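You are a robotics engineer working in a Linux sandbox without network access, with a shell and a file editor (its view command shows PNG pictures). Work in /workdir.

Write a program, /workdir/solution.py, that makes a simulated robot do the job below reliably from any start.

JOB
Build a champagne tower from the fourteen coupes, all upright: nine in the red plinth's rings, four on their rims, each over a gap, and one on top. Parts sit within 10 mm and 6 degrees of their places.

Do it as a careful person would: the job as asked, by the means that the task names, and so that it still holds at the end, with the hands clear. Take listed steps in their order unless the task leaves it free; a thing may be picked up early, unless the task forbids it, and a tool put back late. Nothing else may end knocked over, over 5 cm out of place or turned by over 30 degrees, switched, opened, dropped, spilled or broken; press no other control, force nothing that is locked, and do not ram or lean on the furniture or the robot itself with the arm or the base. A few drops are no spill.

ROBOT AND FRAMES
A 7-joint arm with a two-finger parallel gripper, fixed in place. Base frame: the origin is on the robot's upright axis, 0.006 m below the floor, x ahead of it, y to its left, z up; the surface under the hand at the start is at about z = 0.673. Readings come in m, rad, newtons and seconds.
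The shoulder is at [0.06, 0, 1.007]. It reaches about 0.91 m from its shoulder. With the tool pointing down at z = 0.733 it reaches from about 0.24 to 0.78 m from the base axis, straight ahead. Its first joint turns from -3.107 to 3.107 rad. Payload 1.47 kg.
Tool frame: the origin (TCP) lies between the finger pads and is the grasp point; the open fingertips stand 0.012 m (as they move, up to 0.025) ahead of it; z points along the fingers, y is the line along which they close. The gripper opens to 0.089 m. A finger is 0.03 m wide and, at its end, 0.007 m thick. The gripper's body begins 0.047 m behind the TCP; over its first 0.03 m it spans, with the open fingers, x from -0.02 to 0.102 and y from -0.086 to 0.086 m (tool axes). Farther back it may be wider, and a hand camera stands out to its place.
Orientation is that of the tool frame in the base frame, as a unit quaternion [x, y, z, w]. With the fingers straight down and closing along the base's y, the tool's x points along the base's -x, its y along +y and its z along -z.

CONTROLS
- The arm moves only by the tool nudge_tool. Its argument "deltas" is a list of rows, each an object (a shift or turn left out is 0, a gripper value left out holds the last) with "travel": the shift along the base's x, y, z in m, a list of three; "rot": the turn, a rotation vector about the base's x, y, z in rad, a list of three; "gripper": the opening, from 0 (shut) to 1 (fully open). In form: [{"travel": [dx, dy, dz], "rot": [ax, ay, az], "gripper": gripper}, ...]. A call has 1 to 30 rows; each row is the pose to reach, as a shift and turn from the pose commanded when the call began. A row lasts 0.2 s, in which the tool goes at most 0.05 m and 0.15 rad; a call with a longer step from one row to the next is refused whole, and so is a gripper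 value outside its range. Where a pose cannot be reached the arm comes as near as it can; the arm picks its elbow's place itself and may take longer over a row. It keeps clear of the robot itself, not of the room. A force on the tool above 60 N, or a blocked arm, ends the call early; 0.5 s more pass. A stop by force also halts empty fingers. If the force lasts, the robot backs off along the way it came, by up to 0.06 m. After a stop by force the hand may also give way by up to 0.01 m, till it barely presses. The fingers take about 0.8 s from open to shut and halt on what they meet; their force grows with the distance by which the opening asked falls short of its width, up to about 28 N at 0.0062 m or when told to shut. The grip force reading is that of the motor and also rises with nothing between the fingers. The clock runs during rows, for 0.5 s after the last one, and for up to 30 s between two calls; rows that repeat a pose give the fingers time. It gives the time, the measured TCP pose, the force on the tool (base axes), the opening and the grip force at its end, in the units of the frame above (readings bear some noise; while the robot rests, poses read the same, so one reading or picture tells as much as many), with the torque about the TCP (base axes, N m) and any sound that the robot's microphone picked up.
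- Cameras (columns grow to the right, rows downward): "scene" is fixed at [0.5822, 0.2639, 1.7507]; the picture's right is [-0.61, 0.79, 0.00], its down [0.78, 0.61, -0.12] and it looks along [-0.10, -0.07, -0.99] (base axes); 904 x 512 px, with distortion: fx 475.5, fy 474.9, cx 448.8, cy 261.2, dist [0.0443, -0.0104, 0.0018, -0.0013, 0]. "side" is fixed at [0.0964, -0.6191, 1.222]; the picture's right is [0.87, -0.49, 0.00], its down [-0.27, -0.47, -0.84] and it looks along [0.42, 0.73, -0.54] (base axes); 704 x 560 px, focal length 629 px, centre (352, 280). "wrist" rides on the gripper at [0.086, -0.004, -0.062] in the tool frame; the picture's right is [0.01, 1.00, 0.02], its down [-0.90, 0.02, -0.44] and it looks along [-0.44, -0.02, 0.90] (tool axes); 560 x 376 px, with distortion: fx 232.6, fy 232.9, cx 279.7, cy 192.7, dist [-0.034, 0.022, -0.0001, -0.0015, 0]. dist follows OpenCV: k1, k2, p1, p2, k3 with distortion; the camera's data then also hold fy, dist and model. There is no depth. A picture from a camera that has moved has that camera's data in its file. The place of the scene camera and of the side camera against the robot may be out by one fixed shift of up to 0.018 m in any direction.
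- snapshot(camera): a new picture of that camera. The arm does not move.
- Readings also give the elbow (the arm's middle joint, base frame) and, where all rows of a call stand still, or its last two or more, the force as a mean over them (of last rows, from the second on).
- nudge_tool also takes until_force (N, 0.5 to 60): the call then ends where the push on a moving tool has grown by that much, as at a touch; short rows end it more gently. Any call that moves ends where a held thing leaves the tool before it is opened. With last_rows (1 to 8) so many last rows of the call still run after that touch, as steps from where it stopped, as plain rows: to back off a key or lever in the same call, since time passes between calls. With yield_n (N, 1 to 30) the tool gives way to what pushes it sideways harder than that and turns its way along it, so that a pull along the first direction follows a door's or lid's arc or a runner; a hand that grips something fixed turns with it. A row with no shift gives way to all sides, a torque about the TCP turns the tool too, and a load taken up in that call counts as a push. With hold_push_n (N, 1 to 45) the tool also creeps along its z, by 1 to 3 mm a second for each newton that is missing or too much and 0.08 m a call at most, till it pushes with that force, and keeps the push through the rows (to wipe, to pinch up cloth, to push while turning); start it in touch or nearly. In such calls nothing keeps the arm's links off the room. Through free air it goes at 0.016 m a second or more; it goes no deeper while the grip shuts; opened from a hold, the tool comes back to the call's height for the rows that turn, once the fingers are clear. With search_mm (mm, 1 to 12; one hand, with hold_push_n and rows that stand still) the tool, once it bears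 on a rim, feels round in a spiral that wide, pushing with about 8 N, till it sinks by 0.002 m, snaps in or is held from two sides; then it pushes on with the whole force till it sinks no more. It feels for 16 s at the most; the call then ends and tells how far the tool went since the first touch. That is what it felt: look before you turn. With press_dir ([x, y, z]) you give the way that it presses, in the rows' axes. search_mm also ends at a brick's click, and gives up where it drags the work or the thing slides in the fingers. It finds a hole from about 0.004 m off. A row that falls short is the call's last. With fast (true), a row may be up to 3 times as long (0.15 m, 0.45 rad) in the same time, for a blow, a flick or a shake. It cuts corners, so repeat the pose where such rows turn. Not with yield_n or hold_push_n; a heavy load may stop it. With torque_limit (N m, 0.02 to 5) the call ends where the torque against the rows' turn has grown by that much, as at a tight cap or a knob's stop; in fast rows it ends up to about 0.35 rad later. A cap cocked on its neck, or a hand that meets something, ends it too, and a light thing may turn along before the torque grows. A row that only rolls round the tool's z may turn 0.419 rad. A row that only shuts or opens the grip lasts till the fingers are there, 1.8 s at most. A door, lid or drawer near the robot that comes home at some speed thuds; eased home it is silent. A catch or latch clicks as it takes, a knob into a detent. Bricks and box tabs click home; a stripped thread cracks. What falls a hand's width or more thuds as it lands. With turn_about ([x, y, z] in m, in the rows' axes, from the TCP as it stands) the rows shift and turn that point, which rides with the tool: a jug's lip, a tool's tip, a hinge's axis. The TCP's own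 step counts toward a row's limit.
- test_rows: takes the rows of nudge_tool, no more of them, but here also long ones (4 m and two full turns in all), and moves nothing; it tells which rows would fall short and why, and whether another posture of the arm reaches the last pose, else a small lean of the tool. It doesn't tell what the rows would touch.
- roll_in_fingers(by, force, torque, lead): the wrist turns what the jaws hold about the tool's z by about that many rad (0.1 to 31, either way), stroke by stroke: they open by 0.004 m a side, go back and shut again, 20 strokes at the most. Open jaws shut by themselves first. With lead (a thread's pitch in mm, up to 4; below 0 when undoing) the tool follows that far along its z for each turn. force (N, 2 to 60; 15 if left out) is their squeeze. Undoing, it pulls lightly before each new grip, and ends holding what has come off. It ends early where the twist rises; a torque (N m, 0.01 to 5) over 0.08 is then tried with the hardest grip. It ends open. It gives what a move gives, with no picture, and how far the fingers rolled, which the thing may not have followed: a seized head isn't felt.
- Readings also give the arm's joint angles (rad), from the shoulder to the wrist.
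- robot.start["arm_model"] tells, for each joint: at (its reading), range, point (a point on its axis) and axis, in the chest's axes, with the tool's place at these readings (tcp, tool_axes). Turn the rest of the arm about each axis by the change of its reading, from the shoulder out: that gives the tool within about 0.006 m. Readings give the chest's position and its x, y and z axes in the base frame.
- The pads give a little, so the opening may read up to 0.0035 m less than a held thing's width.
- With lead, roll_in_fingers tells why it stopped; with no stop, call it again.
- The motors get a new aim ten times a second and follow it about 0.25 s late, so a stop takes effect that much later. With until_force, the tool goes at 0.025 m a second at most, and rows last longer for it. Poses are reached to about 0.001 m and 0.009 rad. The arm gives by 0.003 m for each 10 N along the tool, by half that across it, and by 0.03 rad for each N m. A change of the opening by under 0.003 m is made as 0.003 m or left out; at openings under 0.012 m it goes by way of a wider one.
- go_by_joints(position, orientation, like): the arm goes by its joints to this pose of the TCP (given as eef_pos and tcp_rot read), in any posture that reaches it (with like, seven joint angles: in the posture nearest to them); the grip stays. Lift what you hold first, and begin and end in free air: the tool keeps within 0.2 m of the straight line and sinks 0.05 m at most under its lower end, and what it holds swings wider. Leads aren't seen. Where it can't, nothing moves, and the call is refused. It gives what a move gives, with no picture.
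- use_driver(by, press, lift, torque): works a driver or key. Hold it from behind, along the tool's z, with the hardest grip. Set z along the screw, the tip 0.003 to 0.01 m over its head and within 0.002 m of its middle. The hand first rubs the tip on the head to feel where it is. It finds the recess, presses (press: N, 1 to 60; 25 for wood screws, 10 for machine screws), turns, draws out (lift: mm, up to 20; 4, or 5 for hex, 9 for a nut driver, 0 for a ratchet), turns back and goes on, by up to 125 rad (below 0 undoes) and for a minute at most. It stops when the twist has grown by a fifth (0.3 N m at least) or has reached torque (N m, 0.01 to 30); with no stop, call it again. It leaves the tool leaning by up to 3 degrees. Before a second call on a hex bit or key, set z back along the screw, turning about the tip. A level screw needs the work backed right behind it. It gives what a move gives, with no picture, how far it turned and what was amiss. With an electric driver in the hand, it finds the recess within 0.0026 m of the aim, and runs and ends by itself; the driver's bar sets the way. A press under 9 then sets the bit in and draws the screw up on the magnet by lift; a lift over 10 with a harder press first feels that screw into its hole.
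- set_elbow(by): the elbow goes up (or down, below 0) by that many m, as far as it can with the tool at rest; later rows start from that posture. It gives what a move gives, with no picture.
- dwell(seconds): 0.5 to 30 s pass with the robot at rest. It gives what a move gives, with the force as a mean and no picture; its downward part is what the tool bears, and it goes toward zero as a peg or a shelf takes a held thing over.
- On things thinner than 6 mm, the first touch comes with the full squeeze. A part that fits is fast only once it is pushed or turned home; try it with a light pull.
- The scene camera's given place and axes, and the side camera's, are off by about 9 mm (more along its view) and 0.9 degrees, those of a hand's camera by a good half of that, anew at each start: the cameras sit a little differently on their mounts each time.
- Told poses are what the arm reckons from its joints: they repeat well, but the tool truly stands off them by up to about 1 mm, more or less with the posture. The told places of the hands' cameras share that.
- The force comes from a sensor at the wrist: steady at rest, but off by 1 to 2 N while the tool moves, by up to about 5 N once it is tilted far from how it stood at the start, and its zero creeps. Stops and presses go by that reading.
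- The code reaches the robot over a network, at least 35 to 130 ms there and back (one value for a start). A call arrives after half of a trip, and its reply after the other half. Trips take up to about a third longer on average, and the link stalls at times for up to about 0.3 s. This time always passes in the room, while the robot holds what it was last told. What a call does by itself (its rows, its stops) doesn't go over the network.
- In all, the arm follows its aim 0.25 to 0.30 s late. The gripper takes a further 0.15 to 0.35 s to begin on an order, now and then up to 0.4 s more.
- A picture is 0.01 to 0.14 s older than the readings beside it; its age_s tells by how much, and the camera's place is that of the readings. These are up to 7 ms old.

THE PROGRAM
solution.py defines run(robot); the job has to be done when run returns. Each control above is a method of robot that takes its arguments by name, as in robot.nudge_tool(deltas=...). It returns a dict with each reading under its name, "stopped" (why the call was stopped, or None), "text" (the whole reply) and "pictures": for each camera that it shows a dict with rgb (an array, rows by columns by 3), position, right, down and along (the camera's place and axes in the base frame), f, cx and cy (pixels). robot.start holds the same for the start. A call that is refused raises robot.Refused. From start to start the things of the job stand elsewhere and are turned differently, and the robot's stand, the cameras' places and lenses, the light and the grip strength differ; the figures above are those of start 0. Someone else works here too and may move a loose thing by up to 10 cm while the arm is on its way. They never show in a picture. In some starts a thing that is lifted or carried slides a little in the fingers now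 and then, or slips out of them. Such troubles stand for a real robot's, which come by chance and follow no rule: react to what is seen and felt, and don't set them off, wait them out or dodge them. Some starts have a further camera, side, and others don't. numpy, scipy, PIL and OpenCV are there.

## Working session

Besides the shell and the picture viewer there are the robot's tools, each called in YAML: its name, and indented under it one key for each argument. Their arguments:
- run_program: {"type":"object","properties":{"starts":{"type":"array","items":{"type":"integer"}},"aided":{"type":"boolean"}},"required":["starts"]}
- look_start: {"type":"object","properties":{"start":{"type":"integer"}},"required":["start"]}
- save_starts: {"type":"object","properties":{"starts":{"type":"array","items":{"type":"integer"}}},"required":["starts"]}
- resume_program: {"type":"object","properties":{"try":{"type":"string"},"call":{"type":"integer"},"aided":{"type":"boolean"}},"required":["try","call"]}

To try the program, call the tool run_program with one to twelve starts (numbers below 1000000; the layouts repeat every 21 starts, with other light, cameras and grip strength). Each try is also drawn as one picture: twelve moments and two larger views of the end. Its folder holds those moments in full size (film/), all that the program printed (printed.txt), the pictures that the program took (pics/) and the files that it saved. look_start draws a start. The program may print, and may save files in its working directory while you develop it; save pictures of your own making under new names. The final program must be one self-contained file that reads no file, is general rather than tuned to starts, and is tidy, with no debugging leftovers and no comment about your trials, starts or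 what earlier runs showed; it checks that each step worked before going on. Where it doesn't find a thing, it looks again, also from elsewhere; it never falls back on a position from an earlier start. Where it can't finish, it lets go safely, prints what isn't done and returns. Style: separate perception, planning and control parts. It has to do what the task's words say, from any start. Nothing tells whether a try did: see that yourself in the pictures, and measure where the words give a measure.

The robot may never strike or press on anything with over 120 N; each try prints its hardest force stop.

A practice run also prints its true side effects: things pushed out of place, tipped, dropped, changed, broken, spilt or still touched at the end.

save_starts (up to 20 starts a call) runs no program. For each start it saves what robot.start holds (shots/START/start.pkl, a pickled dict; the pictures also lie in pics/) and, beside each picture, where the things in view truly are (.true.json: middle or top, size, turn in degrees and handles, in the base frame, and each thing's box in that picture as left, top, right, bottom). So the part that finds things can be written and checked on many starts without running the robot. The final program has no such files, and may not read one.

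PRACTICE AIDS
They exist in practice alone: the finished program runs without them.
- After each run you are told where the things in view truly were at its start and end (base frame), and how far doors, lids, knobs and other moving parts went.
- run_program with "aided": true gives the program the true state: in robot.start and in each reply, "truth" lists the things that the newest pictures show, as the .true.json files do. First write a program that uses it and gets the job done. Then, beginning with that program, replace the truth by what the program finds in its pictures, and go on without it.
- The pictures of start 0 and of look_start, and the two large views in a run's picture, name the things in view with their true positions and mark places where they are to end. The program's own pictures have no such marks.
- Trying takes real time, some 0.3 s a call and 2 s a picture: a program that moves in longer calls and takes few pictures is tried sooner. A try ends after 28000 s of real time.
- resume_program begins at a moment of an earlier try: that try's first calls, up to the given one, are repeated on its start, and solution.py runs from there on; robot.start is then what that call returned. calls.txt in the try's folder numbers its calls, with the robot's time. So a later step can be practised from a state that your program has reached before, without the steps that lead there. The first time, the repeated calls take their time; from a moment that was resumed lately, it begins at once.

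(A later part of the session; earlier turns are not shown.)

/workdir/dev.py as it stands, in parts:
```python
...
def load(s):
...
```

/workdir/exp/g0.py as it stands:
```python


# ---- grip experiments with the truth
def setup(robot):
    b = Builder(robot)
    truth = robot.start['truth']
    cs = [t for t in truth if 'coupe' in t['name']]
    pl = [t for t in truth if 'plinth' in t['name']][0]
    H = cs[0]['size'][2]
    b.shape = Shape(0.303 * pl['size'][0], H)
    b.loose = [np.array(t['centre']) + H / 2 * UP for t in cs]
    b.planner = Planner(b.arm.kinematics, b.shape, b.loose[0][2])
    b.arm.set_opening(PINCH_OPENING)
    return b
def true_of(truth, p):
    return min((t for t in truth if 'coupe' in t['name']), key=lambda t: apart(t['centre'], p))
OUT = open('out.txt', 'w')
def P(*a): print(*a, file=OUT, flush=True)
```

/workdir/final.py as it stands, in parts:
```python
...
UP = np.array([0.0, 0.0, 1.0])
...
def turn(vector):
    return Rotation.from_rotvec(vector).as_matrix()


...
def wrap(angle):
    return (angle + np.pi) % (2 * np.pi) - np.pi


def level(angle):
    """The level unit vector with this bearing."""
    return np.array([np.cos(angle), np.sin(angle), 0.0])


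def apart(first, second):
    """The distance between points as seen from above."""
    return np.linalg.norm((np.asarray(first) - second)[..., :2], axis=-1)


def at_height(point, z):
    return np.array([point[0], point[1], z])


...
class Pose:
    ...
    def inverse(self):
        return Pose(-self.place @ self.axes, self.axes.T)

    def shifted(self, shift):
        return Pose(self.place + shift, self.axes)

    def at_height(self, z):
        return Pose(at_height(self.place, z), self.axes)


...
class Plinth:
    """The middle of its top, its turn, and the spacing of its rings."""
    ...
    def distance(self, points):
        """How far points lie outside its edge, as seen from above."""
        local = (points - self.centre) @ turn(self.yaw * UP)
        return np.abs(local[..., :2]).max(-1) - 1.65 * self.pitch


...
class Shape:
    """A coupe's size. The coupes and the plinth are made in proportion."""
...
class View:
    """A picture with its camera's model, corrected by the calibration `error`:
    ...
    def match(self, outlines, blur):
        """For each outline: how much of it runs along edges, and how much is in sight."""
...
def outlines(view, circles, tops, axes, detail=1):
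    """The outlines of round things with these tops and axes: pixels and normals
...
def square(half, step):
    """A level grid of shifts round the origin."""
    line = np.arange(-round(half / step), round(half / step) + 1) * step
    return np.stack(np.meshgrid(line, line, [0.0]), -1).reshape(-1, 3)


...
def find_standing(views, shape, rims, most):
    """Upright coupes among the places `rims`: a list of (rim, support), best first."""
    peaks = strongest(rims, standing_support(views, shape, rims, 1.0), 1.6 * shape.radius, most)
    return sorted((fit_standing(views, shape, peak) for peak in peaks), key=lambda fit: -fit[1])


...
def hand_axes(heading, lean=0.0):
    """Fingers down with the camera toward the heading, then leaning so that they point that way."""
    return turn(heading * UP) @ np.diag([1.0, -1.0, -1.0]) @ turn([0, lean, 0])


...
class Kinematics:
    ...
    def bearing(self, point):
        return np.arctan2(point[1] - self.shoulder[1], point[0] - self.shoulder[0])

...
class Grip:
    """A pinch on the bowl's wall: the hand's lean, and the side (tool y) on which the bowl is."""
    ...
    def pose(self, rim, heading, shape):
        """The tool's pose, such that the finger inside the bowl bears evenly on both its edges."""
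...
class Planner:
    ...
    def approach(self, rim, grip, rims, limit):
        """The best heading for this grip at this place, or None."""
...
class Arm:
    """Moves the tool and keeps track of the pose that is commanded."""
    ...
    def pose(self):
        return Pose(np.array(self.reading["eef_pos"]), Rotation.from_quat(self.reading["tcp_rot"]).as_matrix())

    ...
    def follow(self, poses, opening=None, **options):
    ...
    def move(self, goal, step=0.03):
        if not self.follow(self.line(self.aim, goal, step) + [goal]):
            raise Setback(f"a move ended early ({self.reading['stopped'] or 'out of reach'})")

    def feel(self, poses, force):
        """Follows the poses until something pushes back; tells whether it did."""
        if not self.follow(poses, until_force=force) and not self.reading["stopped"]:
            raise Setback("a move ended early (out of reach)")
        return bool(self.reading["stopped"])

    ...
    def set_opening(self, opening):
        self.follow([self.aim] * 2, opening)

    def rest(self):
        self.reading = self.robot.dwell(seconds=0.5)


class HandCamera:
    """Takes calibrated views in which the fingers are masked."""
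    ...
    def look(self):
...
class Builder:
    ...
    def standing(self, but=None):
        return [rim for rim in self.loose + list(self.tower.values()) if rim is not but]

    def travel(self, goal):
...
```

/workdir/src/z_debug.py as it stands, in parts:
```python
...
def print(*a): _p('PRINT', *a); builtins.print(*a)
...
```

```bash
cd /workdir; for s in 0 11 19; do cat $(ls -d runs/*_start$s | tail -1)/out.txt; done
```

```text
shape Shape(pitch=0.07271999999999999, height=0.095)
0 0 ph  0.0 op [6.7, 6.7, 6.7] gf [28.0, 27.9, 27.9] tilt 3 dz -2 dyaw 1.0 release 2 0.0 
0 0 ph  2.1 op [7.1, 6.3, 6.3] gf [27.6, 28.2, 28.4] tilt 4 dz -3 dyaw 2.0 release 3 1.0 
0 0 ph  4.3 op [7.1, 6.7, 6.7] gf [27.7, 28.0, 27.5] tilt 3 dz -2 dyaw 1.0 release 2 1.0 
0 0 ph  6.4 op [7.1, 6.7, 6.7] gf [28.0, 27.8, 28.1] tilt 3 dz -2 dyaw 2.0 release 3 0.0 
0 0 ph  8.6 op [7.1, 6.7, 6.7] gf [27.8, 27.2, 27.9] tilt 3 dz -2 dyaw 1.0 release 2 1.0 
0 0 ph 10.7 op [7.1, 6.7, 6.7] gf [27.9, 28.2, 27.5] tilt 3 dz -3 dyaw 1.0 release 1 1.0 
0 0 ph 12.8 op [7.1, 6.7, 6.7] gf [28.0, 28.0, 27.9] tilt 3 dz -2 dyaw 1.0 release 2 3.0 
0 0 ph 15.0 op [7.1, 6.7, 6.7] gf [27.9, 27.5, 28.0] tilt 3 dz -2 dyaw 0.0 release 3 -3.0 
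0 0 ph 17.1 op [7.1, 6.7, 6.7] gf [27.8, 28.1, 28.1] tilt 3 dz -2 dyaw 0.0 release 4 -1.0 
0 0 ph 19.3 op [7.1, 6.7, 6.7] gf [27.8, 27.9, 27.6] tilt 3 dz -2 dyaw -1.0 release 4 -1.0 
0 0 ph 21.4 op [7.1, 6.7, 6.7] gf [28.1, 27.6, 28.0] tilt 3 dz -3 dyaw -1.0 release 2 0.0 
0 0 ph 23.5 op [7.1, 6.7, 6.7] gf [28.4, 27.7, 27.7] tilt 3 dz -2 dyaw -1.0 release 2 0.0 
0 0 ph 25.7 op [6.7, 6.3, 6.3] gf [28.1, 27.8, 27.2] tilt 3 dz -2 dyaw 0.0 release 4 0.0 
0 5 ph  0.0 op [6.7, 6.3, 6.3] gf [24.2, 22.9, 23.8] tilt 3 dz -2 dyaw 0.0 release 3 -1.0 
0 5 ph  2.1 op [7.1, 6.7, 6.7] gf [23.8, 23.0, 22.9] tilt 3 dz -1 dyaw 0.0 release 1 2.0 
0 5 ph  4.3 op [7.1, 6.7, 6.7] gf [23.8, 23.1, 22.6] tilt 3 dz -3 dyaw 1.0 release 2 1.0 
0 5 ph  6.4 op [7.1, 6.7, 6.7] gf [23.3, 22.6, 22.2] tilt 3 dz -2 dyaw 2.0 release 3 1.0 
0 5 ph  8.6 op [7.1, 6.7, 6.7] gf [22.7, 22.5, 21.9] tilt 3 dz -2 dyaw 2.0 release 3 1.0 
0 5 ph 10.7 op [7.1, 6.7, 6.7] gf [22.8, 22.4, 22.0] tilt 3 dz -3 dyaw 1.0 release 3 4.0 
0 5 ph 12.8 op [6.7, 6.7, 6.7] gf [24.4, 23.1, 23.5] tilt 3 dz -3 dyaw 2.0 release 1 4.0 
0 5 ph 15.0 op [7.1, 6.7, 6.7] gf [23.4, 22.9, 22.3] tilt 3 dz -2 dyaw -1.0 release 9 -5.0 
0 5 ph 17.1 op [7.1, 6.7, 6.7] gf [23.5, 22.8, 23.3] tilt 3 dz -2 dyaw 1.0 release 8 -4.0 
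0 5 ph 19.3 op [7.1, 6.7, 6.7] gf [22.9, 22.4, 21.6] tilt 4 dz -4 dyaw 3.0 release 2 -3.0 
0 5 ph 21.4 op [7.1, 6.7, 6.7] gf [23.9, 22.2, 22.9] tilt 3 dz -2 dyaw -2.0 release 3 -1.0 
0 5 ph 23.5 op [7.1, 6.7, 6.7] gf [22.9, 22.1, 22.0] tilt 3 dz -2 dyaw 1.0 release 2 -1.0 
0 5 ph 25.7 op [6.7, 6.3, 6.3] gf [24.1, 23.1, 23.1] tilt 3 dz -2 dyaw 0.0 release 1 0.0 
40 0 ph  0.0 op [5.7, 5.7, 5.7] gf [26.7, 26.9, 26.7] tilt 0 dz 0 dyaw -1.0 release 0 -1.0 
40 0 ph  2.1 op [5.7, 5.7, 5.7] gf [26.8, 27.0, 26.4] tilt 1 dz 0 dyaw 1.0 release 1 0.0 
40 0 ph  4.3 op [6.1, 6.1, 6.1] gf [26.9, 26.9, 26.9] tilt 0 dz 0 dyaw 1.0 release 0 0.0 
40 0 ph  6.4 op [6.3, 6.3, 6.3] gf [27.9, 27.8, 27.6] tilt 0 dz 1 dyaw 1.0 release 1 0.0 
40 0 ph  8.6 op [6.3, 0.0, 0.0] gf [27.6, 23.1, 22.3] tilt 0 dz -20 dyaw -267.0 release 10 -4.0 
40 0 ph 10.7 op [6.3, 6.3, 6.3] gf [26.9, 27.4, 27.2] tilt 1 dz 0 dyaw 1.0 release 1 -2.0 
40 0 ph 12.8 op [5.7, 5.7, 5.7] gf [27.8, 26.7, 27.2] tilt 0 dz -1 dyaw 0.0 release 0 0.0 
40 0 ph 15.0 op [6.1, 6.1, 6.1] gf [27.1, 27.2, 27.0] tilt 0 dz -1 dyaw 0.0 release 0 0.0 
40 0 ph 17.1 op [6.1, 6.1, 6.1] gf [27.3, 27.5, 26.8] tilt 0 dz -1 dyaw -1.0 release 1 1.0 
40 0 ph 19.3 op [6.1, 6.1, 6.1] gf [27.2, 27.7, 27.3] tilt 1 dz 0 dyaw -1.0 release 0 0.0 
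40 0 ph 21.4 op [6.1, 6.1, 6.1] gf [27.6, 27.5, 27.2] tilt 1 dz 0 dyaw -1.0 release 0 -1.0 
40 0 ph 23.5 op [6.1, 6.1, 6.1] gf [27.2, 27.3, 27.2] tilt 1 dz 0 dyaw -1.0 release 1 0.0 
40 0 ph 25.7 op [6.1, 6.1, 6.1] gf [26.9, 27.3, 27.1] tilt 1 dz 1 dyaw 1.0 release 1 -2.0 
40 5 ph  0.0 op [5.7, 4.8, 4.8] gf [27.0, 26.4, 25.9] tilt 1 dz -3 dyaw -1.0 release 1 0.0 
40 5 ph  2.1 op [6.1, 6.1, 6.1] gf [27.0, 26.6, 27.1] tilt 0 dz 0 dyaw 0.0 release 0 0.0 
40 5 ph  4.3 op [6.1, 6.1, 6.1] gf [27.6, 27.4, 26.7] tilt 0 dz 0 dyaw 0.0 release 1 0.0 
40 5 ph  6.4 op [6.3, 6.3, 6.3] gf [26.7, 26.0, 25.7] tilt 0 dz 0 dyaw 0.0 release 1 0.0 
40 5 ph  8.6 op [6.3, 6.3, 6.1] gf [27.1, 27.5, 26.6] tilt 0 dz 1 dyaw -1.0 release 1 0.0 
40 5 ph 10.7 op [6.1, 6.1, 6.1] gf [27.6, 27.3, 27.0] tilt 1 dz 0 dyaw -1.0 release 0 1.0 
40 5 ph 12.8 op [6.1, 6.1, 6.1] gf [27.2, 27.0, 27.1] tilt 0 dz -1 dyaw 0.0 release 0 0.0 
40 5 ph 15.0 op [6.1, 6.1, 6.1] gf [27.2, 27.3, 27.6] tilt 0 dz -1 dyaw 0.0 release 1 1.0 
40 5 ph 17.1 op [6.1, 6.1, 6.1] gf [27.6, 27.6, 27.3] tilt 0 dz -1 dyaw -1.0 release 0 -1.0 
40 5 ph 19.3 op [6.1, 4.0, 4.0] gf [27.1, 25.7, 26.3] tilt 1 dz -4 dyaw -6.0 release 1 -1.0 
40 5 ph 21.4 op [6.1, 6.1, 6.1] gf [27.3, 27.5, 27.2] tilt 1 dz 0 dyaw -1.0 release 1 -1.0 
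40 5 ph 23.5 op [6.1, 6.1, 6.1] gf [27.2, 27.3, 27.1] tilt 1 dz 0 dyaw -1.0 release 1 0.0 
40 5 ph 25.7 op [6.1, 6.1, 6.1] gf [28.0, 27.5, 27.1] tilt 1 dz 0 dyaw -1.0 release 1 0.0 
shape Shape(pitch=0.079689, height=0.102)
0 0 ph  0.0 op [6.8, 6.5, 6.5] gf [27.9, 27.9, 28.1] tilt 4 dz -3 dyaw -1.0 release 4 0.0 
0 0 ph  2.1 op [6.8, 6.5, 6.5] gf [28.3, 27.9, 27.9] tilt 4 dz -3 dyaw 0.0 release 4 1.0 
0 0 ph  4.3 op [7.2, 6.8, 6.8] gf [27.9, 27.8, 28.3] tilt 4 dz -2 dyaw 0.0 release 4 2.0 
0 0 ph  6.4 op [7.2, 6.8, 6.8] gf [27.6, 27.7, 28.1] tilt 4 dz -2 dyaw -1.0 release 8 0.0 
0 0 ph  8.6 op [7.2, 6.8, 6.8] gf [28.0, 27.6, 28.1] tilt 4 dz -3 dyaw 0.0 release 7 0.0 
0 0 ph 10.7 op [7.2, 6.8, 6.8] gf [28.2, 28.2, 27.8] tilt 4 dz -3 dyaw 0.0 release 7 0.0 
0 0 ph 12.8 op [6.8, 6.5, 6.5] gf [28.4, 27.7, 28.3] tilt 4 dz -2 dyaw 0.0 release 5 0.0 
0 0 ph 15.0 op [7.2, 6.8, 6.8] gf [27.8, 27.7, 27.8] tilt 4 dz -2 dyaw -1.0 release 6 0.0 
0 0 ph 17.1 op [7.2, 6.8, 6.8] gf [28.0, 27.5, 28.0] tilt 4 dz -2 dyaw 0.0 release 5 0.0 
0 0 ph 19.3 op [7.2, 6.8, 6.8] gf [28.0, 27.8, 28.0] tilt 4 dz -3 dyaw 0.0 release 4 0.0 
0 0 ph 21.4 op [7.2, 6.8, 6.8] gf [28.0, 27.9, 28.0] tilt 4 dz -2 dyaw -1.0 release 4 -1.0 
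0 0 ph 23.5 op [6.8, 6.8, 6.8] gf [28.0, 27.5, 27.8] tilt 4 dz -2 dyaw 0.0 release 4 -2.0 
0 0 ph 25.7 op [6.8, 6.5, 6.5] gf [28.3, 27.7, 27.8] tilt 4 dz -2 dyaw 0.0 release 6 0.0 
0 5 ph  0.0 op [6.8, 6.5, 6.5] gf [24.2, 23.3, 23.4] tilt 4 dz -3 dyaw -1.0 release 5 1.0 
0 5 ph  2.1 op [7.2, 6.8, 6.8] gf [23.2, 22.5, 22.9] tilt 4 dz -2 dyaw 0.0 release 4 0.0 
0 5 ph  4.3 op [7.2, 6.8, 6.8] gf [23.1, 22.1, 22.2] tilt 4 dz -2 dyaw 1.0 release 6 1.0 
0 5 ph  6.4 op [7.2, 6.8, 6.8] gf [22.4, 21.7, 21.8] tilt 4 dz -3 dyaw -1.0 release 7 2.0 
0 5 ph  8.6 op [7.2, 6.8, 6.8] gf [22.0, 22.1, 22.0] tilt 4 dz -3 dyaw 0.0 release 5 0.0 
0 5 ph 10.7 op [7.2, 6.5, 6.5] gf [22.8, 22.2, 22.8] tilt 4 dz -2 dyaw 0.0 release 6 0.0 
0 5 ph 12.8 op [6.8, 6.5, 6.5] gf [23.8, 23.4, 22.9] tilt 4 dz -4 dyaw 0.0 release 5 0.0 
0 5 ph 15.0 op [6.8, 6.5, 6.5] gf [22.4, 21.8, 22.6] tilt 4 dz -3 dyaw 0.0 release 6 0.0 
0 5 ph 17.1 op [7.2, 6.8, 6.8] gf [23.0, 21.9, 22.3] tilt 4 dz -3 dyaw -1.0 release 5 -1.0 
0 5 ph 19.3 op [7.2, 6.8, 6.8] gf [22.2, 22.0, 21.5] tilt 4 dz -3 dyaw -1.0 release 6 0.0 
0 5 ph 21.4 op [7.2, 6.8, 6.8] gf [22.9, 22.6, 22.8] tilt 4 dz -3 dyaw 0.0 release 5 -1.0 
0 5 ph 23.5 op [6.8, 6.5, 6.5] gf [23.1, 22.7, 22.6] tilt 4 dz -1 dyaw -1.0 release 5 -1.0 
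0 5 ph 25.7 op [6.8, 6.5, 6.5] gf [23.4, 22.5, 22.8] tilt 4 dz -3 dyaw 0.0 release 5 -1.0 
40 0 ph  0.0 op [6.8, 6.8, 6.8] gf [27.5, 27.7, 27.9] tilt 0 dz -1 dyaw 0.0 release 1 0.0 
40 0 ph  2.1 op [6.8, 6.8, 6.8] gf [27.5, 28.2, 27.5] tilt 2 dz -2 dyaw -2.0 release 2 1.0 
40 0 ph  4.3 op [7.2, 7.2, 7.2] gf [28.0, 27.7, 27.3] tilt 2 dz -1 dyaw -1.0 release 3 0.0 
40 0 ph  6.4 op [7.2, 6.8, 6.8] gf [27.9, 27.9, 27.9] tilt 2 dz -2 dyaw -1.0 release 3 -1.0 
40 0 ph  8.6 op [7.2, 6.8, 6.8] gf [28.1, 27.9, 27.8] tilt 2 dz -2 dyaw 1.0 release 3 -1.0 
40 0 ph 10.7 op [6.8, 6.8, 6.8] gf [27.9, 27.7, 28.2] tilt 2 dz -1 dyaw -1.0 release 2 -1.0 
40 0 ph 12.8 op [6.8, 6.5, 6.5] gf [28.0, 27.7, 27.6] tilt 1 dz -2 dyaw -1.0 release 3 0.0 
40 0 ph 15.0 op [6.8, 6.8, 6.8] gf [28.0, 28.1, 27.8] tilt 1 dz -1 dyaw -1.0 release 1 0.0 
40 0 ph 17.1 op [6.8, 6.8, 6.8] gf [27.8, 28.0, 27.8] tilt 1 dz -1 dyaw 0.0 release 1 0.0 
40 0 ph 19.3 op [6.8, 6.8, 6.8] gf [27.8, 28.1, 27.9] tilt 0 dz -1 dyaw -1.0 release 1 0.0 
40 0 ph 21.4 op [6.8, 6.8, 6.8] gf [28.2, 28.0, 27.7] tilt 0 dz -1 dyaw 0.0 release 1 -1.0 
40 0 ph 23.5 op [6.8, 6.8, 6.8] gf [27.6, 27.4, 27.6] tilt 0 dz -1 dyaw 0.0 release 1 -1.0 
40 0 ph 25.7 op [6.8, 6.8, 6.8] gf [27.9, 27.7, 28.6] tilt 0 dz -0 dyaw 0.0 release 0 0.0 
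40 5 ph  0.0 op [6.8, 6.8, 6.8] gf [24.8, 24.6, 23.9] tilt 1 dz -0 dyaw 0.0 release 3 0.0 
40 5 ph  2.1 op [6.8, 6.8, 6.8] gf [25.5, 25.5, 24.7] tilt 1 dz -1 dyaw 0.0 release 2 0.0 
40 5 ph  4.3 op [6.8, 6.8, 6.8] gf [24.0, 23.7, 24.0] tilt 2 dz -2 dyaw 0.0 release 4 0.0 
40 5 ph  6.4 op [7.2, 6.8, 6.8] gf [23.8, 23.5, 23.4] tilt 2 dz -2 dyaw -1.0 release 4 -1.0 
40 5 ph  8.6 op [7.2, 6.8, 6.8] gf [23.7, 23.0, 23.1] tilt 2 dz -1 dyaw 0.0 release 2 0.0 
40 5 ph 10.7 op [7.2, 6.8, 6.8] gf [23.0, 22.6, 22.5] tilt 3 dz -1 dyaw -1.0 release 5 0.0 
40 5 ph 12.8 op [7.2, 6.8, 6.8] gf [23.1, 22.2, 21.7] tilt 3 dz -1 dyaw -1.0 release 4 0.0 
40 5 ph 15.0 op [7.2, 6.8, 6.8] gf [24.1, 23.3, 24.1] tilt 2 dz -1 dyaw -2.0 release 2 1.0 
40 5 ph 17.1 op [7.2, 7.2, 7.2] gf [24.4, 24.0, 24.1] tilt 1 dz -0 dyaw -2.0 release 2 0.0 
40 5 ph 19.3 op [7.2, 7.2, 7.2] gf [24.3, 23.8, 23.7] tilt 1 dz -1 dyaw -1.0 release 1 0.0 
40 5 ph 21.4 op [7.2, 7.2, 7.2] gf [24.3, 24.0, 23.9] tilt 1 dz -1 dyaw -2.0 release 1 0.0 
40 5 ph 23.5 op [7.2, 7.2, 7.2] gf [24.0, 24.0, 23.5] tilt 0 dz -0 dyaw -1.0 release 1 0.0 
40 5 ph 25.7 op [6.8, 6.8, 6.8] gf [24.1, 24.6, 24.2] tilt 1 dz -1 dyaw -1.0 release 3 1.0 
shape Shape(pitch=0.092415, height=0.11)
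0 0 ph  0.0 op [7.2, 6.3, 6.3] gf [20.9, 21.0, 20.9] tilt 4 dz -3 dyaw -1.0 release 2 2.0 
0 0 ph  2.1 op [7.2, 6.3, 6.9] gf [21.5, 20.6, 20.7] tilt 5 dz -4 dyaw 0.0 release 2 2.0 
0 0 ph  4.3 op [7.2, 6.9, 6.9] gf [20.6, 21.4, 20.7] tilt 5 dz -2 dyaw -2.0 release 4 2.0 
0 0 ph  6.4 op [7.5, 6.9, 7.2] gf [20.6, 20.7, 20.9] tilt 5 dz -2 dyaw -3.0 release 3 0.0 
0 0 ph  8.6 op [7.2, 6.9, 6.9] gf [20.7, 21.0, 20.7] tilt 5 dz -3 dyaw -2.0 release 3 2.0 
0 0 ph 10.7 op [7.5, 6.9, 7.2] gf [21.3, 21.1, 20.6] tilt 5 dz -3 dyaw -1.0 release 2 0.0 
0 0 ph 12.8 op [7.5, 6.9, 6.9] gf [21.5, 20.7, 21.0] tilt 5 dz -3 dyaw 0.0 release 3 1.0 
0 0 ph 15.0 op [7.2, 6.9, 6.9] gf [21.0, 21.1, 20.6] tilt 5 dz -3 dyaw 0.0 release 3 0.0 
0 0 ph 17.1 op [7.2, 6.9, 6.9] gf [20.6, 21.2, 20.4] tilt 5 dz -3 dyaw 1.0 release 3 -1.0 
0 0 ph 19.3 op [7.5, 6.9, 6.9] gf [20.5, 20.8, 20.8] tilt 5 dz -3 dyaw 2.0 release 4 1.0 
0 0 ph 21.4 op [7.2, 6.9, 6.9] gf [21.0, 20.7, 20.7] tilt 4 dz -2 dyaw -1.0 release 3 0.0 
0 0 ph 23.5 op [7.2, 6.3, 6.9] gf [20.9, 20.6, 20.7] tilt 4 dz -3 dyaw 0.0 release 1 -2.0 
0 0 ph 25.7 op [6.9, 6.0, 6.3] gf [20.7, 20.6, 20.7] tilt 5 dz -3 dyaw 0.0 release 3 0.0 
0 5 ph  0.0 op [7.2, 6.3, 6.9] gf [5.2, 4.6, 5.3] tilt 6 dz -5 dyaw 0.0 release 1 0.0 
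0 5 ph  2.1 op [7.5, 6.9, 7.2] gf [4.1, 2.8, 3.5] tilt 6 dz -5 dyaw 0.0 release 1 0.0 
0 5 ph  4.3 op [7.5, 6.9, 7.2] gf [5.9, 4.5, 6.0] tilt 6 dz -4 dyaw 0.0 release 1 1.0 
0 5 ph  6.4 op [7.5, 6.9, 7.5] gf [7.0, 5.3, 6.1] tilt 6 dz -4 dyaw -1.0 release 2 1.0 
0 5 ph  8.6 op [7.5, 6.9, 7.5] gf [6.4, 4.4, 5.7] tilt 6 dz -4 dyaw -2.0 release 2 1.0 
```

```bash
cd /workdir && cat > exp/g3.py <<'E'
def run(robot):
    class A(Arm):
        def __init__(s, robot): s.robot, s.reading = robot, robot.dwell(seconds=0.5); s.aim = s.pose
    arm = A(robot); robot.snapshot(camera='wrist')
    def show(tag):
        arm.rest(); r = arm.reading; t = true_of(r['truth'], arm.pose.place)
        print(tag, r['eef_pos'], r['opening'], r['ft_force'], r.get('mean force'), r['moment'], t['centre'], t['yaw'], t['tilt'])
    show('start'); p = arm.aim
    arm.set_opening(0.0095); show('9.5')
    arm.set_opening(0.013); show('13')
    arm.move(p.shifted(0.004 * UP), 0.002); show('up4')
    arm.move(p, 0.002); show('down')
    arm.move(p.shifted(-0.002 * UP), 0.001); show('down2')
    arm.move(p.shifted(0.004 * UP), 0.002); show('up4')
    arm.move(p.shifted(-0.004 * UP), 0.002); show('down4')
    arm.move(p.shifted(0.004 * UP), 0.002); show('up4')
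    arm.move(p.shifted(0.008 * UP), 0.002); show('up8')
E
cat final.py exp/g0.py exp/g3.py > solution.py
```

```text
(no output)
```

resume_program:
  try: "007_start0"
  call: 110
  aided: true

```text
start 0: the program ran to its end; ended at 181 s after 21 calls; force stops 0; side effects: the hand isn't clear of toast coupe12; picture: runs/010_start0/film.png
truly, at the start (base frame, m): red plinth middle [0.541, 0.144, 0.681], turned -68.0 degrees; champagne coupe middle [0.367, 0.434, 0.721], turned 71.0 degrees; champagne coupe middle [0.333, -0.001, 0.721], turned 6.0 degrees; champagne coupe middle [0.663, 0.522, 0.721], turned 85.0 degrees; champagne coupe middle [0.348, -0.276, 0.721], turned 10.0 degrees; champagne coupe middle [0.562, 0.392, 0.721], turned 117.0 degrees; champagne coupe middle [0.554, -0.035, 0.721], turned -92.0 degrees; champagne coupe middle [0.411, 0.567, 0.721], turned -172.0 degrees; champagne coupe middle [0.343, -0.139, 0.721], turned -160.0 degrees; champagne coupe middle [0.351, 0.294, 0.721], turned 108.0 degrees; champagne coupe middle [0.442, -0.121, 0.721], turned 21.0 degrees; champagne coupe middle [0.696, 0.356, 0.721], turned 76.0 degrees; champagne coupe middle [0.765, -0.005, 0.721], turned 167.0 degrees; champagne coupe middle [0.537, 0.538, 0.721], turned 163.0 degrees; champagne coupe middle [0.468, -0.291, 0.721], turned -67.0 degrees
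truly, at the end (base frame, m): red plinth middle [0.541, 0.144, 0.681], turned -68.0 degrees; champagne coupe middle [0.367, 0.434, 0.721], turned 71.0 degrees; champagne coupe middle [0.333, -0.001, 0.721], turned 6.0 degrees; champagne coupe middle [0.636, 0.104, 0.736], turned 64.0 degrees; champagne coupe middle [0.348, -0.276, 0.721], turned 10.0 degrees; champagne coupe middle [0.562, 0.392, 0.721], turned 117.0 degrees; champagne coupe middle [0.554, -0.035, 0.721], turned -92.0 degrees; champagne coupe middle [0.411, 0.567, 0.721], turned -172.0 degrees; champagne coupe middle [0.343, -0.139, 0.721], turned -160.0 degrees; champagne coupe middle [0.351, 0.294, 0.721], turned 108.0 degrees; champagne coupe middle [0.442, -0.121, 0.721], turned 21.0 degrees; champagne coupe middle [0.608, 0.172, 0.736], turned -27.0 degrees; champagne coupe middle [0.576, 0.242, 0.736], turned 104.0 degrees; champagne coupe middle [0.537, 0.538, 0.721], turned 163.0 degrees; champagne coupe middle [0.468, -0.291, 0.721], turned -67.0 degrees
start [0.5672, 0.2726, 0.7963] 0.0063 [-0.1, -0.1, -0.1] [-0.07, 0.07, -0.14] [-0.03, 0.02, -0.01] [0.581, 0.242, 0.736] 112.0 0
9.5 [0.5673, 0.2726, 0.7964] 0.0101 [0.1, 0.3, -0.2] [0.1, 0.23, -0.07] [0.01, -0.04, -0.01] [0.58, 0.24, 0.737] 109.0 1
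13 [0.5679, 0.2718, 0.7966] 0.0128 [-0.1, 0.4, 0.4] [-0.02, 0.29, 0.26] [-0.05, -0.02, 0.0] [0.58, 0.239, 0.737] 105.0 1
up4 [0.5677, 0.2718, 0.8007] 0.0128 [-0.3, 0.5, -0.9] [-0.05, 0.19, -1.22] [-0.1, -0.05, 0.0] [0.576, 0.242, 0.736] 104.0 0
down [0.568, 0.272, 0.7964] 0.0128 [-0.2, 0.1, -0.9] [-0.15, 0.26, -0.83] [-0.03, -0.04, 0.0] [0.576, 0.242, 0.736] 104.0 0
down2 [0.5678, 0.2719, 0.7948] 0.0128 [-0.2, 0.3, -0.7] [-0.18, 0.26, -0.64] [-0.05, -0.05, 0.0] [0.576, 0.242, 0.736] 104.0 0
up4 [0.5674, 0.2721, 0.8003] 0.0128 [-0.4, -0.2, -0.1] [-0.38, 0.03, -0.3] [0.03, -0.07, -0.01] [0.576, 0.242, 0.736] 104.0 0
down4 [0.5674, 0.272, 0.7923] 0.0128 [0.3, 0.2, -0.3] [0.19, 0.29, -0.48] [-0.04, 0.03, -0.01] [0.576, 0.242, 0.736] 104.0 0
up4 [0.5671, 0.2721, 0.8001] 0.0128 [0.5, 0.4, -0.5] [0.33, 0.21, -0.5] [-0.06, 0.06, -0.01] [0.576, 0.242, 0.736] 104.0 0
up8 [0.5672, 0.272, 0.8041] 0.0128 [0.0, 0.2, -0.3] [-0.12, 0.12, -0.34] [-0.02, -0.01, -0.01] [0.576, 0.242, 0.736] 104.0 0
```

```bash
cd /workdir && cat > exp/lib.py <<'E'
import sys, pickle, glob; sys.path.insert(0, '/workdir')
from final import *
def load_run(path):
    d = pickle.load(open(path + '/log.pkl', 'rb'))
    plinth = Plinth(*d['plinth']); shape = Shape(plinth.pitch, d['height'])
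    class R:
        def snapshot(s, camera): return {'pictures': {'wrist': s.pic}}
    class A: robot = R()
    cam = HandCamera.__new__(HandCamera); cam.arm = A(); cam.error = d['error']; cam.mount = Pose(*d['mount']) if 'mount' in d else None
    def view(e):
        pic = dict(e['pic']); pic['rgb'] = cv2.imdecode(pic['rgb'], 1)
        if cam.mount is None: cam.mount = Pose(np.array(e['eef_pos']), Rotation.from_quat(e['tcp_rot']).as_matrix()).inverse() @ View(pic).told
        cam.arm.robot.pic = pic; cam.arm.opening = e['opening']
        return cam.look()
    return d['log'], plinth, shape, view, cam
def true_rims(e, shape): return np.array([np.array(t['centre']) + shape.height / 2 * UP for t in e['truth'] if 'coupe' in t['name']])
E
cat > exp/s1.py <<'E'
from lib import *
log, plinth, shape, view, cam = load_run('runs/007_start0')
def parts(views, rim):
    out = []
    for c in shape.circles:
        s = sum(np.array(v.match(outlines(v, [c], rim[None], UP, 2), 0)) for v in views)
        out.append(s[0, 0] / max(s[1, 0], 1e-3))
    return np.round(out, 2)
byn = {e['n']: e for e in log}; view(byn[74])
for ns in ([74], [94], [184], [200], [219], [222], [238], [241], [460], [n for n in byn if 243 < n <= 257], [n for n in byn if n <= 54]):
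    vs = [view(byn[n]) for n in ns]; T = true_rims(byn[ns[-1]], shape)
    rims = at_height(plinth.centre, plinth.centre[2] + shape.height) + square(0.25, 0.004)
    rims[plinth.distance(rims) > 0, 2] -= shape.plinth_height
    print(ns)
    for rim, s in find_standing(vs, shape, rims, 12):
        if s > 0.2: print('   ', 'T' if apart(T, rim).min() < 0.004 else 'F', round(s, 2), parts(vs, rim))
E
python3 exp/s1.py
```

```text
[74]
    T 0.65 [0.66 0.   0.   0.62]
    T 0.64 [0.65 0.33 0.67 0.75]
    T 0.6 [0.67 0.57 0.53 0.55]
    F 0.3 [0.05 0.25 0.01 0.7 ]
    F 0.25 [0.28 0.12 0.33 0.3 ]
    F 0.25 [ 0.06 -0.18  0.01  0.88]
    F 0.21 [0.14 0.16 0.16 0.38]
[94]
    T 0.62 [0.61 0.44 0.61 0.71]
    T 0.57 [0.63 0.36 0.57 0.55]
    T 0.56 [0.55 0.56 0.68 0.52]
    T 0.55 [0.6  0.26 0.66 0.55]
    F 0.32 [-0.1   0.49  0.02  0.88]
    F 0.28 [0.   0.05 0.   0.83]
    F 0.24 [ 0.   -0.16  0.01  0.86]
    F 0.22 [0.05 0.17 0.03 0.62]
    F 0.22 [ 0.02  0.   -0.03  0.8 ]
    F 0.2 [-0.15  0.    0.05  0.72]
[184]
    T 0.68 [0.62 0.73 0.8  0.68]
    T 0.59 [0.54 0.31 0.62 0.72]
    T 0.51 [0.57 0.34 0.68 0.4 ]
    T 0.49 [0.49 0.47 0.63 0.41]
    T 0.46 [0.61 0.28 0.58 0.39]
    T 0.41 [0.45 0.13 0.37 0.53]
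    F 0.31 [ 0.12 -0.02  0.02  0.8 ]
    F 0.29 [-0.03 -0.03  0.08  0.72]
    F 0.29 [ 0.08  0.01 -0.01  0.86]
    F 0.24 [-0.05 -0.04  0.05  0.81]
    F 0.23 [ 0.02  0.04 -0.02  0.79]
    F 0.23 [ 0.1   0.1  -0.01  0.54]
[200]
    T 0.61 [0.59 0.75 0.73 0.51]
    T 0.56 [0.56 0.14 0.59 0.73]
    T 0.55 [0.56 0.66 0.66 0.42]
    T 0.51 [0.52 0.31 0.64 0.54]
    T 0.49 [0.61 0.19 0.65 0.44]
    T 0.4 [0.58 0.19 0.12 0.49]
    F 0.29 [0.12 0.02 0.02 0.8 ]
    F 0.28 [-0.02  0.09  0.05  0.76]
    F 0.26 [-0.    0.02  0.01  0.84]
    F 0.2 [0.04 0.08 0.02 0.63]
    F 0.2 [ 0.01  0.09 -0.04  0.61]
[219]
    T 0.58 [0.62 0.13 0.67 0.69]
    T 0.57 [0.48 0.36 0.59 0.7 ]
    T 0.53 [0.56 0.65 0.58 0.4 ]
    T 0.51 [0.52 0.52 0.44 0.53]
    T 0.43 [0.56 0.52 0.36 0.25]
    F 0.31 [0.12 0.05 0.02 0.86]
    F 0.28 [ 0.03  0.   -0.    0.78]
    F 0.26 [-0.    0.04  0.07  0.77]
    F 0.25 [0.02 0.04 0.11 0.77]
[222]
    T 0.56 [0.51 0.18 0.67 0.71]
    T 0.55 [0.56 0.71 0.56 0.43]
    T 0.52 [0.52 0.72 0.66 0.38]
    T 0.5 [0.58 0.3  0.43 0.5 ]
    T 0.46 [0.53 0.44 0.33 0.43]
    T 0.44 [0.59 0.65 0.48 0.19]
    T 0.4 [-0.05  0.44  0.55  0.64]
    F 0.31 [-0.02  0.07 -0.01  0.87]
    F 0.3 [ 0.01 -0.    0.04  0.77]
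    F 0.24 [-0.02  0.06  0.02  0.86]
    F 0.24 [ 0.04 -0.06  0.1   0.73]
    F 0.22 [-0.03  0.09  0.    0.8 ]
[238]
    T 0.63 [0.67 0.4  0.56 0.69]
    T 0.55 [0.59 0.2  0.63 0.6 ]
    T 0.53 [0.62 0.38 0.53 0.49]
    T 0.52 [0.54 0.36 0.6  0.51]
    T 0.5 [0.46 0.27 0.59 0.62]
    T 0.42 [0.63 0.22 0.19 0.3 ]
    F 0.36 [-0.04  0.    0.    0.82]
    F 0.32 [ 0.13  0.29 -0.06  0.73]
    F 0.27 [ 0.08 -0.02  0.01  0.86]
    F 0.27 [0.03 0.04 0.03 0.82]
    F 0.24 [-0.02  0.06  0.03  0.85]
[241]
    T 0.62 [0.59 0.46 0.65 0.72]
    T 0.59 [0.48 0.69 0.71 0.56]
    T 0.54 [0.59 0.25 0.63 0.55]
    T 0.52 [0.52 0.67 0.45 0.49]
    T 0.49 [0.55 0.38 0.51 0.46]
    F 0.32 [-0.03  0.   -0.    0.88]
    F 0.28 [ 0.09  0.11 -0.    0.79]
    F 0.25 [ 0.11 -0.13 -0.02  0.77]
    F 0.25 [ 0.01  0.05 -0.    0.79]
    F 0.24 [-0.04 -0.09  0.15  0.64]
[460]
    T 0.61 [0.57 0.46 0.65 0.72]
    T 0.58 [0.57 0.59 0.66 0.54]
    T 0.54 [0.58 0.26 0.63 0.54]
    T 0.51 [0.5  0.64 0.46 0.49]
    T 0.47 [0.52 0.35 0.55 0.44]
    F 0.33 [-0.02  0.    0.03  0.89]
    F 0.29 [ 0.1   0.15 -0.01  0.78]
    F 0.25 [ 0.12 -0.18  0.03  0.75]
    F 0.25 [0.01 0.06 0.01 0.78]
    F 0.24 [-0.02 -0.08  0.1   0.64]
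[248, 251, 254, 257]
    T 0.54 [0.44 0.51 0.65 0.65]
    T 0.53 [0.5  0.26 0.57 0.64]
    T 0.52 [0.48 0.57 0.49 0.56]
    T 0.48 [0.44 0.69 0.53 0.41]
    T 0.46 [0.42 0.22 0.48 0.73]
    T 0.45 [0.51 0.54 0.26 0.42]
    T 0.45 [0.49 0.47 0.38 0.4 ]
    T 0.41 [0.45 0.57 0.28 0.34]
    F 0.22 [0.01 0.02 0.02 0.71]
    F 0.22 [ 0.    0.04 -0.04  0.7 ]
    F 0.21 [0.04 0.07 0.03 0.61]
[3, 6, 9, 12, 15, 18, 21, 24, 27, 30, 33, 36, 39, 42, 45, 48, 51, 54]
    T 0.52 [0.47 0.48 0.53 0.62]
    T 0.52 [0.5  0.24 0.55 0.66]
    T 0.51 [0.5  0.23 0.55 0.63]
    T 0.5 [0.49 0.21 0.52 0.64]
    T 0.5 [0.48 0.42 0.43 0.61]
    T 0.5 [0.44 0.3  0.49 0.63]
    F 0.23 [0.   0.07 0.   0.79]
    F 0.23 [0.02 0.02 0.   0.76]
    F 0.22 [0.02 0.01 0.01 0.76]
    F 0.22 [ 0.01  0.01 -0.01  0.74]
    F 0.21 [0.02 0.03 0.01 0.7 ]
    F 0.21 [-0.03  0.01  0.01  0.78]
```

```bash
cd /workdir && cat > exp/g4.py <<'E'
def run(robot):
    b = setup(robot); arm = b.arm; H = b.shape.height; K = arm.kinematics
    P('shape', b.shape)
    pl = [t for t in robot.start['truth'] if 'plinth' in t['name']][0]; c = np.array(pl['centre'])
    best = max((np.radians(pl['yaw']) + k * np.pi / 2 for k in range(4)), key=lambda a: apart(b.loose, c + level(a) * (pl['size'][0] / 2 + 0.03)).min() - 10 * (apart(c + level(a) * 0.15, K.shoulder) > 0.68))
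    spot = c + level(best) * (pl['size'][0] / 2 + 0.022) + 0.022 * UP
    if apart(b.loose, spot).min() > 0.11:
        h = min((best, best + np.pi), key=lambda a: abs(wrap(a - K.bearing(spot))))
        pose = Pose(spot, hand_axes(h)); b.travel(pose.shifted(0.15 * UP)); arm.set_opening(0); robot.snapshot(camera='wrist'); arm.move(pose)
        arm.feel(Arm.line(pose, pose.shifted(-0.02 * level(best)), 0.001), 20)
        P('plinth', pl['centre'], [t['centre'] for t in arm.reading['truth'] if 'plinth' in t['name']], arm.reading['ft_force'], arm.reading['stopped'])
        arm.move(pose); arm.move(pose.shifted(0.15 * UP)); arm.set_opening(0.02)
    grip = Grip(np.radians(40), 1); opts = []
    for r in b.loose:
        ap = b.planner.approach(r, grip, b.standing(but=r), 0.62)
        if ap: opts.append((ap.cost - 3 * min(apart(o, r) for o in b.standing(but=r)), r, ap))
    _, rim, ap = min(opts, key=lambda o: o[0])
    b.travel(grip.pose(rim, ap.heading, b.shape).shifted(0.05 * UP))
    truth = robot.snapshot(camera='wrist')['truth']
    for deeper in (0, 3, -3):
        line = []
        for want in np.arange(0, 25.7, 1.72):
            t = true_of(truth, rim); rim = np.array(t['centre']) + H / 2 * UP
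            if t['tilt'] > 5: P('TIPPED', line); return
            h0 = np.degrees(ap.heading)
            h = h0 + ((t['yaw'] + want - h0 + 12.857) % 25.714 - 12.857)
            pose = grip.pose(rim, np.radians(h), b.shape).shifted(-deeper / 1000 * UP)
            arm.follow(Arm.line(arm.aim, pose.shifted(0.02 * UP), 0.02) + Arm.line(pose.shifted(0.02 * UP), pose, 0.008))
            arm.set_opening(0); r1 = arm.reading
            up = pose.shifted(0.02 * UP)
            wig = [Pose(up.place + 0.015 * (1 - np.cos(a)) * UP, turn(0.12 * np.sin(a) * UP) @ up.axes) for a in np.linspace(0, 6 * np.pi, 24)]
            arm.follow(Arm.line(pose, up, 0.005) + wig); r2 = arm.reading
            t2 = true_of(r2['truth'], rim)
            arm.feel(Arm.line(arm.aim, pose.shifted(0.001 * UP), 0.004), 3)
            arm.set_opening(0.02)
            arm.move(up, 0.01)
            truth = arm.reading['truth']; t5 = true_of(truth, rim)
            line.append('%.1f>%.1f t%d z%.0f%s%s' % (1000 * r1['opening'], 1000 * r2['opening'], t2['tilt'], 1000 * (t2['centre'][2] - t['centre'][2]) - 20, ' STUCK' * (t5['centre'][2] - t['centre'][2] > 0.002), ' ' + r2['stopped'][:90] if r2['stopped'] else ''))
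        P('deeper', deeper, 'gf', r1['grip_force'], ' | '.join(line))
    arm.move(arm.aim.shifted(0.03 * UP))
E
cat final.py exp/g0.py exp/g4.py > solution.py
```

```text
(no output)
```

run_program:
  starts: [0,21,2]
  aided: true

```text
start 0: the program ran to its end; ended at 661 s after 284 calls; force stops 0; side effects: none; picture: runs/011_start0/film.png
truly, at the start (base frame, m): red plinth middle [0.541, 0.144, 0.681], turned -68.0 degrees; champagne coupe middle [0.367, 0.434, 0.721], turned 71.0 degrees; champagne coupe middle [0.333, -0.001, 0.721], turned 6.0 degrees; champagne coupe middle [0.663, 0.522, 0.721], turned 85.0 degrees; champagne coupe middle [0.348, -0.276, 0.721], turned 10.0 degrees; champagne coupe middle [0.562, 0.392, 0.721], turned 117.0 degrees; champagne coupe middle [0.554, -0.035, 0.721], turned -92.0 degrees; champagne coupe middle [0.411, 0.567, 0.721], turned -172.0 degrees; champagne coupe middle [0.343, -0.139, 0.721], turned -160.0 degrees; champagne coupe middle [0.351, 0.294, 0.721], turned 108.0 degrees; champagne coupe middle [0.442, -0.121, 0.721], turned 21.0 degrees; champagne coupe middle [0.696, 0.356, 0.721], turned 76.0 degrees; champagne coupe middle [0.765, -0.005, 0.721], turned 167.0 degrees; champagne coupe middle [0.537, 0.538, 0.721], turned 163.0 degrees; champagne coupe middle [0.468, -0.291, 0.721], turned -67.0 degrees
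truly, at the end (base frame, m): red plinth middle [0.532, 0.141, 0.681], turned -68.0 degrees; champagne coupe middle [0.367, 0.434, 0.721], turned 71.0 degrees; champagne coupe middle [0.333, -0.001, 0.721], turned 6.0 degrees; champagne coupe middle [0.663, 0.522, 0.721], turned 85.0 degrees; champagne coupe middle [0.348, -0.276, 0.721], turned 10.0 degrees; champagne coupe middle [0.562, 0.392, 0.721], turned 117.0 degrees; champagne coupe middle [0.554, -0.035, 0.721], turned -92.0 degrees; champagne coupe middle [0.411, 0.567, 0.721], turned -172.0 degrees; champagne coupe middle [0.343, -0.139, 0.721], turned -160.0 degrees; champagne coupe middle [0.351, 0.294, 0.721], turned 108.0 degrees; champagne coupe middle [0.442, -0.121, 0.721], turned 21.0 degrees; champagne coupe middle [0.696, 0.356, 0.721], turned 76.0 degrees; champagne coupe middle [0.739, -0.046, 0.721], turned 126.0 degrees; champagne coupe middle [0.537, 0.538, 0.721], turned 163.0 degrees; champagne coupe middle [0.468, -0.291, 0.721], turned -67.0 degrees

start 21: the program crashed; ended at 2 s after 1 calls; force stops 0; side effects: none; picture: runs/011_start21/film.png
truly, at the start (base frame, m): red plinth middle [0.541, 0.144, 0.681], turned -68.0 degrees; champagne coupe middle [0.367, 0.434, 0.721], turned 71.0 degrees; champagne coupe middle [0.333, -0.001, 0.721], turned 6.0 degrees; champagne coupe middle [0.663, 0.522, 0.721], turned 85.0 degrees; champagne coupe middle [0.348, -0.276, 0.721], turned 10.0 degrees; champagne coupe middle [0.562, 0.392, 0.721], turned 117.0 degrees; champagne coupe middle [0.554, -0.035, 0.721], turned -92.0 degrees; champagne coupe middle [0.411, 0.567, 0.721], turned -172.0 degrees; champagne coupe middle [0.343, -0.139, 0.721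], turned -160.0 degrees; champagne coupe middle [0.351, 0.294, 0.721], turned 108.0 degrees; champagne coupe middle [0.442, -0.121, 0.721], turned 21.0 degrees; champagne coupe middle [0.696, 0.356, 0.721], turned 76.0 degrees; champagne coupe middle [0.765, -0.005, 0.721], turned 167.0 degrees; champagne coupe middle [0.537, 0.538, 0.721], turned 163.0 degrees; champagne coupe middle [0.468, -0.291, 0.721], turned -67.0 degrees
truly, at the end (base frame, m): red plinth middle [0.541, 0.144, 0.681], turned -68.0 degrees; champagne coupe middle [0.367, 0.434, 0.721], turned 71.0 degrees; champagne coupe middle [0.333, -0.001, 0.721], turned 6.0 degrees; champagne coupe middle [0.663, 0.522, 0.721], turned 85.0 degrees; champagne coupe middle [0.348, -0.276, 0.721], turned 10.0 degrees; champagne coupe middle [0.562, 0.392, 0.721], turned 117.0 degrees; champagne coupe middle [0.554, -0.035, 0.721], turned -92.0 degrees; champagne coupe middle [0.411, 0.567, 0.721], turned -172.0 degrees; champagne coupe middle [0.343, -0.139, 0.721], turned -160.0 degrees; champagne coupe middle [0.351, 0.294, 0.721], turned 108.0 degrees; champagne coupe middle [0.442, -0.121, 0.721], turned 21.0 degrees; champagne coupe middle [0.696, 0.356, 0.721], turned 76.0 degrees; champagne coupe middle [0.765, -0.005, 0.721], turned 167.0 degrees; champagne coupe middle [0.537, 0.538, 0.721], turned 163.0 degrees; champagne coupe middle [0.468, -0.291, 0.721], turned -67.0 degrees
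Traceback (most recent call last):
  File "solution.py", line 1092, in run
    pose = Pose(spot, hand_axes(h)); b.travel(pose.shifted(0.15 * UP)); arm.set_opening(0); robot.snapshot(camera='wrist'); arm.move(pose)
                                     ~~~~~~~~^^^^^^^^^^^^^^^^^^^^^^^^^
  File "solution.py", line 813, in travel
    raise Setback("there is no free way")
<run_path>.Setback: there is no free way

start 2: the program crashed; ended at 9 s after 6 calls; force stops 1, the hardest at 60 N; side effects: toast plinth is still touched; picture: runs/011_start2/film.png
truly, at the start (base frame, m): red plinth middle [0.529, 0.39, 0.62], turned 114.0 degrees; champagne coupe middle [0.103, 0.337, 0.656], turned -119.0 degrees; champagne coupe middle [0.369, 0.098, 0.656], turned -122.0 degrees; champagne coupe middle [0.204, 0.385, 0.656], turned 34.0 degrees; champagne coupe middle [0.478, 0.147, 0.656], turned -33.0 degrees; champagne coupe middle [0.318, 0.452, 0.656], turned -16.0 degrees; champagne coupe middle [0.478, 0.003, 0.656], turned 95.0 degrees; champagne coupe middle [0.218, 0.244, 0.656], turned 173.0 degrees; champagne coupe middle [0.569, -0.093, 0.656], turned -176.0 degrees; champagne coupe middle [0.405, 0.61, 0.656], turned -47.0 degrees; champagne coupe middle [0.554, 0.096, 0.656], turned -51.0 degrees; champagne coupe middle [0.122, 0.637, 0.656], turned -34.0 degrees; champagne coupe middle [0.636, 0.147, 0.656], turned 71.0 degrees; champagne coupe middle [0.135, 0.5, 0.656], turned -127.0 degrees; champagne coupe middle [0.411, 0.242, 0.656], turned 151.0 degrees
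truly, at the end (base frame, m): red plinth middle [0.588, 0.391, 0.62], turned 114.0 degrees; champagne coupe middle [0.103, 0.337, 0.656], turned -119.0 degrees; champagne coupe middle [0.369, 0.098, 0.656], turned -122.0 degrees; champagne coupe middle [0.204, 0.385, 0.656], turned 34.0 degrees; champagne coupe middle [0.478, 0.147, 0.656], turned -33.0 degrees; champagne coupe middle [0.318, 0.452, 0.656], turned -16.0 degrees; champagne coupe middle [0.478, 0.003, 0.656], turned 95.0 degrees; champagne coupe middle [0.218, 0.244, 0.656], turned 173.0 degrees; champagne coupe middle [0.569, -0.093, 0.656], turned -176.0 degrees; champagne coupe middle [0.405, 0.61, 0.656], turned -47.0 degrees; champagne coupe middle [0.554, 0.096, 0.656], turned -51.0 degrees; champagne coupe middle [0.122, 0.637, 0.656], turned -34.0 degrees; champagne coupe middle [0.636, 0.147, 0.656], turned 71.0 degrees; champagne coupe middle [0.135, 0.5, 0.656], turned -127.0 degrees; champagne coupe middle [0.411, 0.242, 0.656], turned 151.0 degrees
Traceback (most recent call last):
  File "solution.py", line 1092, in run
    pose = Pose(spot, hand_axes(h)); b.travel(pose.shifted(0.15 * UP)); arm.set_opening(0); robot.snapshot(camera='wrist'); arm.move(pose)
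                                                                                                                            ~~~~~~~~^^^^^^
  File "solution.py", line 701, in move
    raise Setback(f"a move ended early ({self.reading['stopped'] or 'out of reach'})")
<run_path>.Setback: a move ended early (stopped in row 7: the force on the tool passed its limit at 60 N (the readings are from after the stop); the commanded pose is now the measured one)
```

```bash
cd /workdir; for s in 0 21 2; do cat $(ls -d runs/*_start$s | tail -1)/out.txt; done
```

```text
shape Shape(pitch=0.07271999999999999, height=0.095)
plinth [0.541, 0.144, 0.681] [[0.532, 0.141, 0.681]] [4.7, 2.2, -0.3] None
deeper 0 gf 26.9 5.7>5.7 t1 z0 | 6.1>6.1 t0 z0 | 6.1>6.1 t0 z0 | 6.1>6.1 t1 z-1 | 6.3>6.3 t0 z-1 | 6.1>6.1 t0 z-1 | 6.3>6.1 t1 z-1 | 6.1>6.1 t0 z-1 | 6.1>6.1 t0 z0 | 6.1>5.3 t0 z-2 | 6.1>6.1 t0 z-1 | 6.3>6.1 t1 z-1 | 6.3>4.0 t1 z-5 | 6.3>6.3 t1 z0 | 6.1>6.1 t1 z0
deeper 3 gf 28.3 7.1>7.1 t0 z0 | 7.1>7.1 t0 z0 | 7.6>7.6 t0 z-1 | 7.6>7.6 t0 z-1 | 7.6>7.6 t0 z-1 | 8.0>8.0 t0 z0 | 8.0>8.0 t0 z-1 | 8.0>8.0 t0 z0 | 8.4>8.4 t0 z0 | 8.0>8.0 t0 z0 | 7.6>7.6 t0 z0 | 8.0>8.0 t0 z0 | 8.0>8.0 t1 z0 | 7.1>7.1 t0 z-1 | 7.1>7.1 t1 z0
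deeper -3 gf 26.3 4.4>4.4 t0 z0 | 4.4>4.4 t0 z0 | 4.8>4.8 t0 z0 | 4.8>4.8 t1 z-1 | 5.3>4.8 t0 z0 | 4.8>0.0 t0 z-20 stopped in row 9: the held thing left the tool; the commanded pose is now the measured one | 5.3>5.3 t1 z-1 | 5.3>0.0 t0 z-20 stopped in row 7: the held thing left the tool; the commanded pose is now the measured one | 5.3>5.3 t1 z0 | 5.3>5.3 t0 z1 | 5.3>4.8 t1 z0 | 5.3>5.3 t1 z0 | 4.8>4.8 t1 z0 | 4.8>4.8 t1 z1 | 5.3>5.3 t0 z0
shape Shape(pitch=0.07271999999999999, height=0.095)
shape Shape(pitch=0.070296, height=0.087)
```

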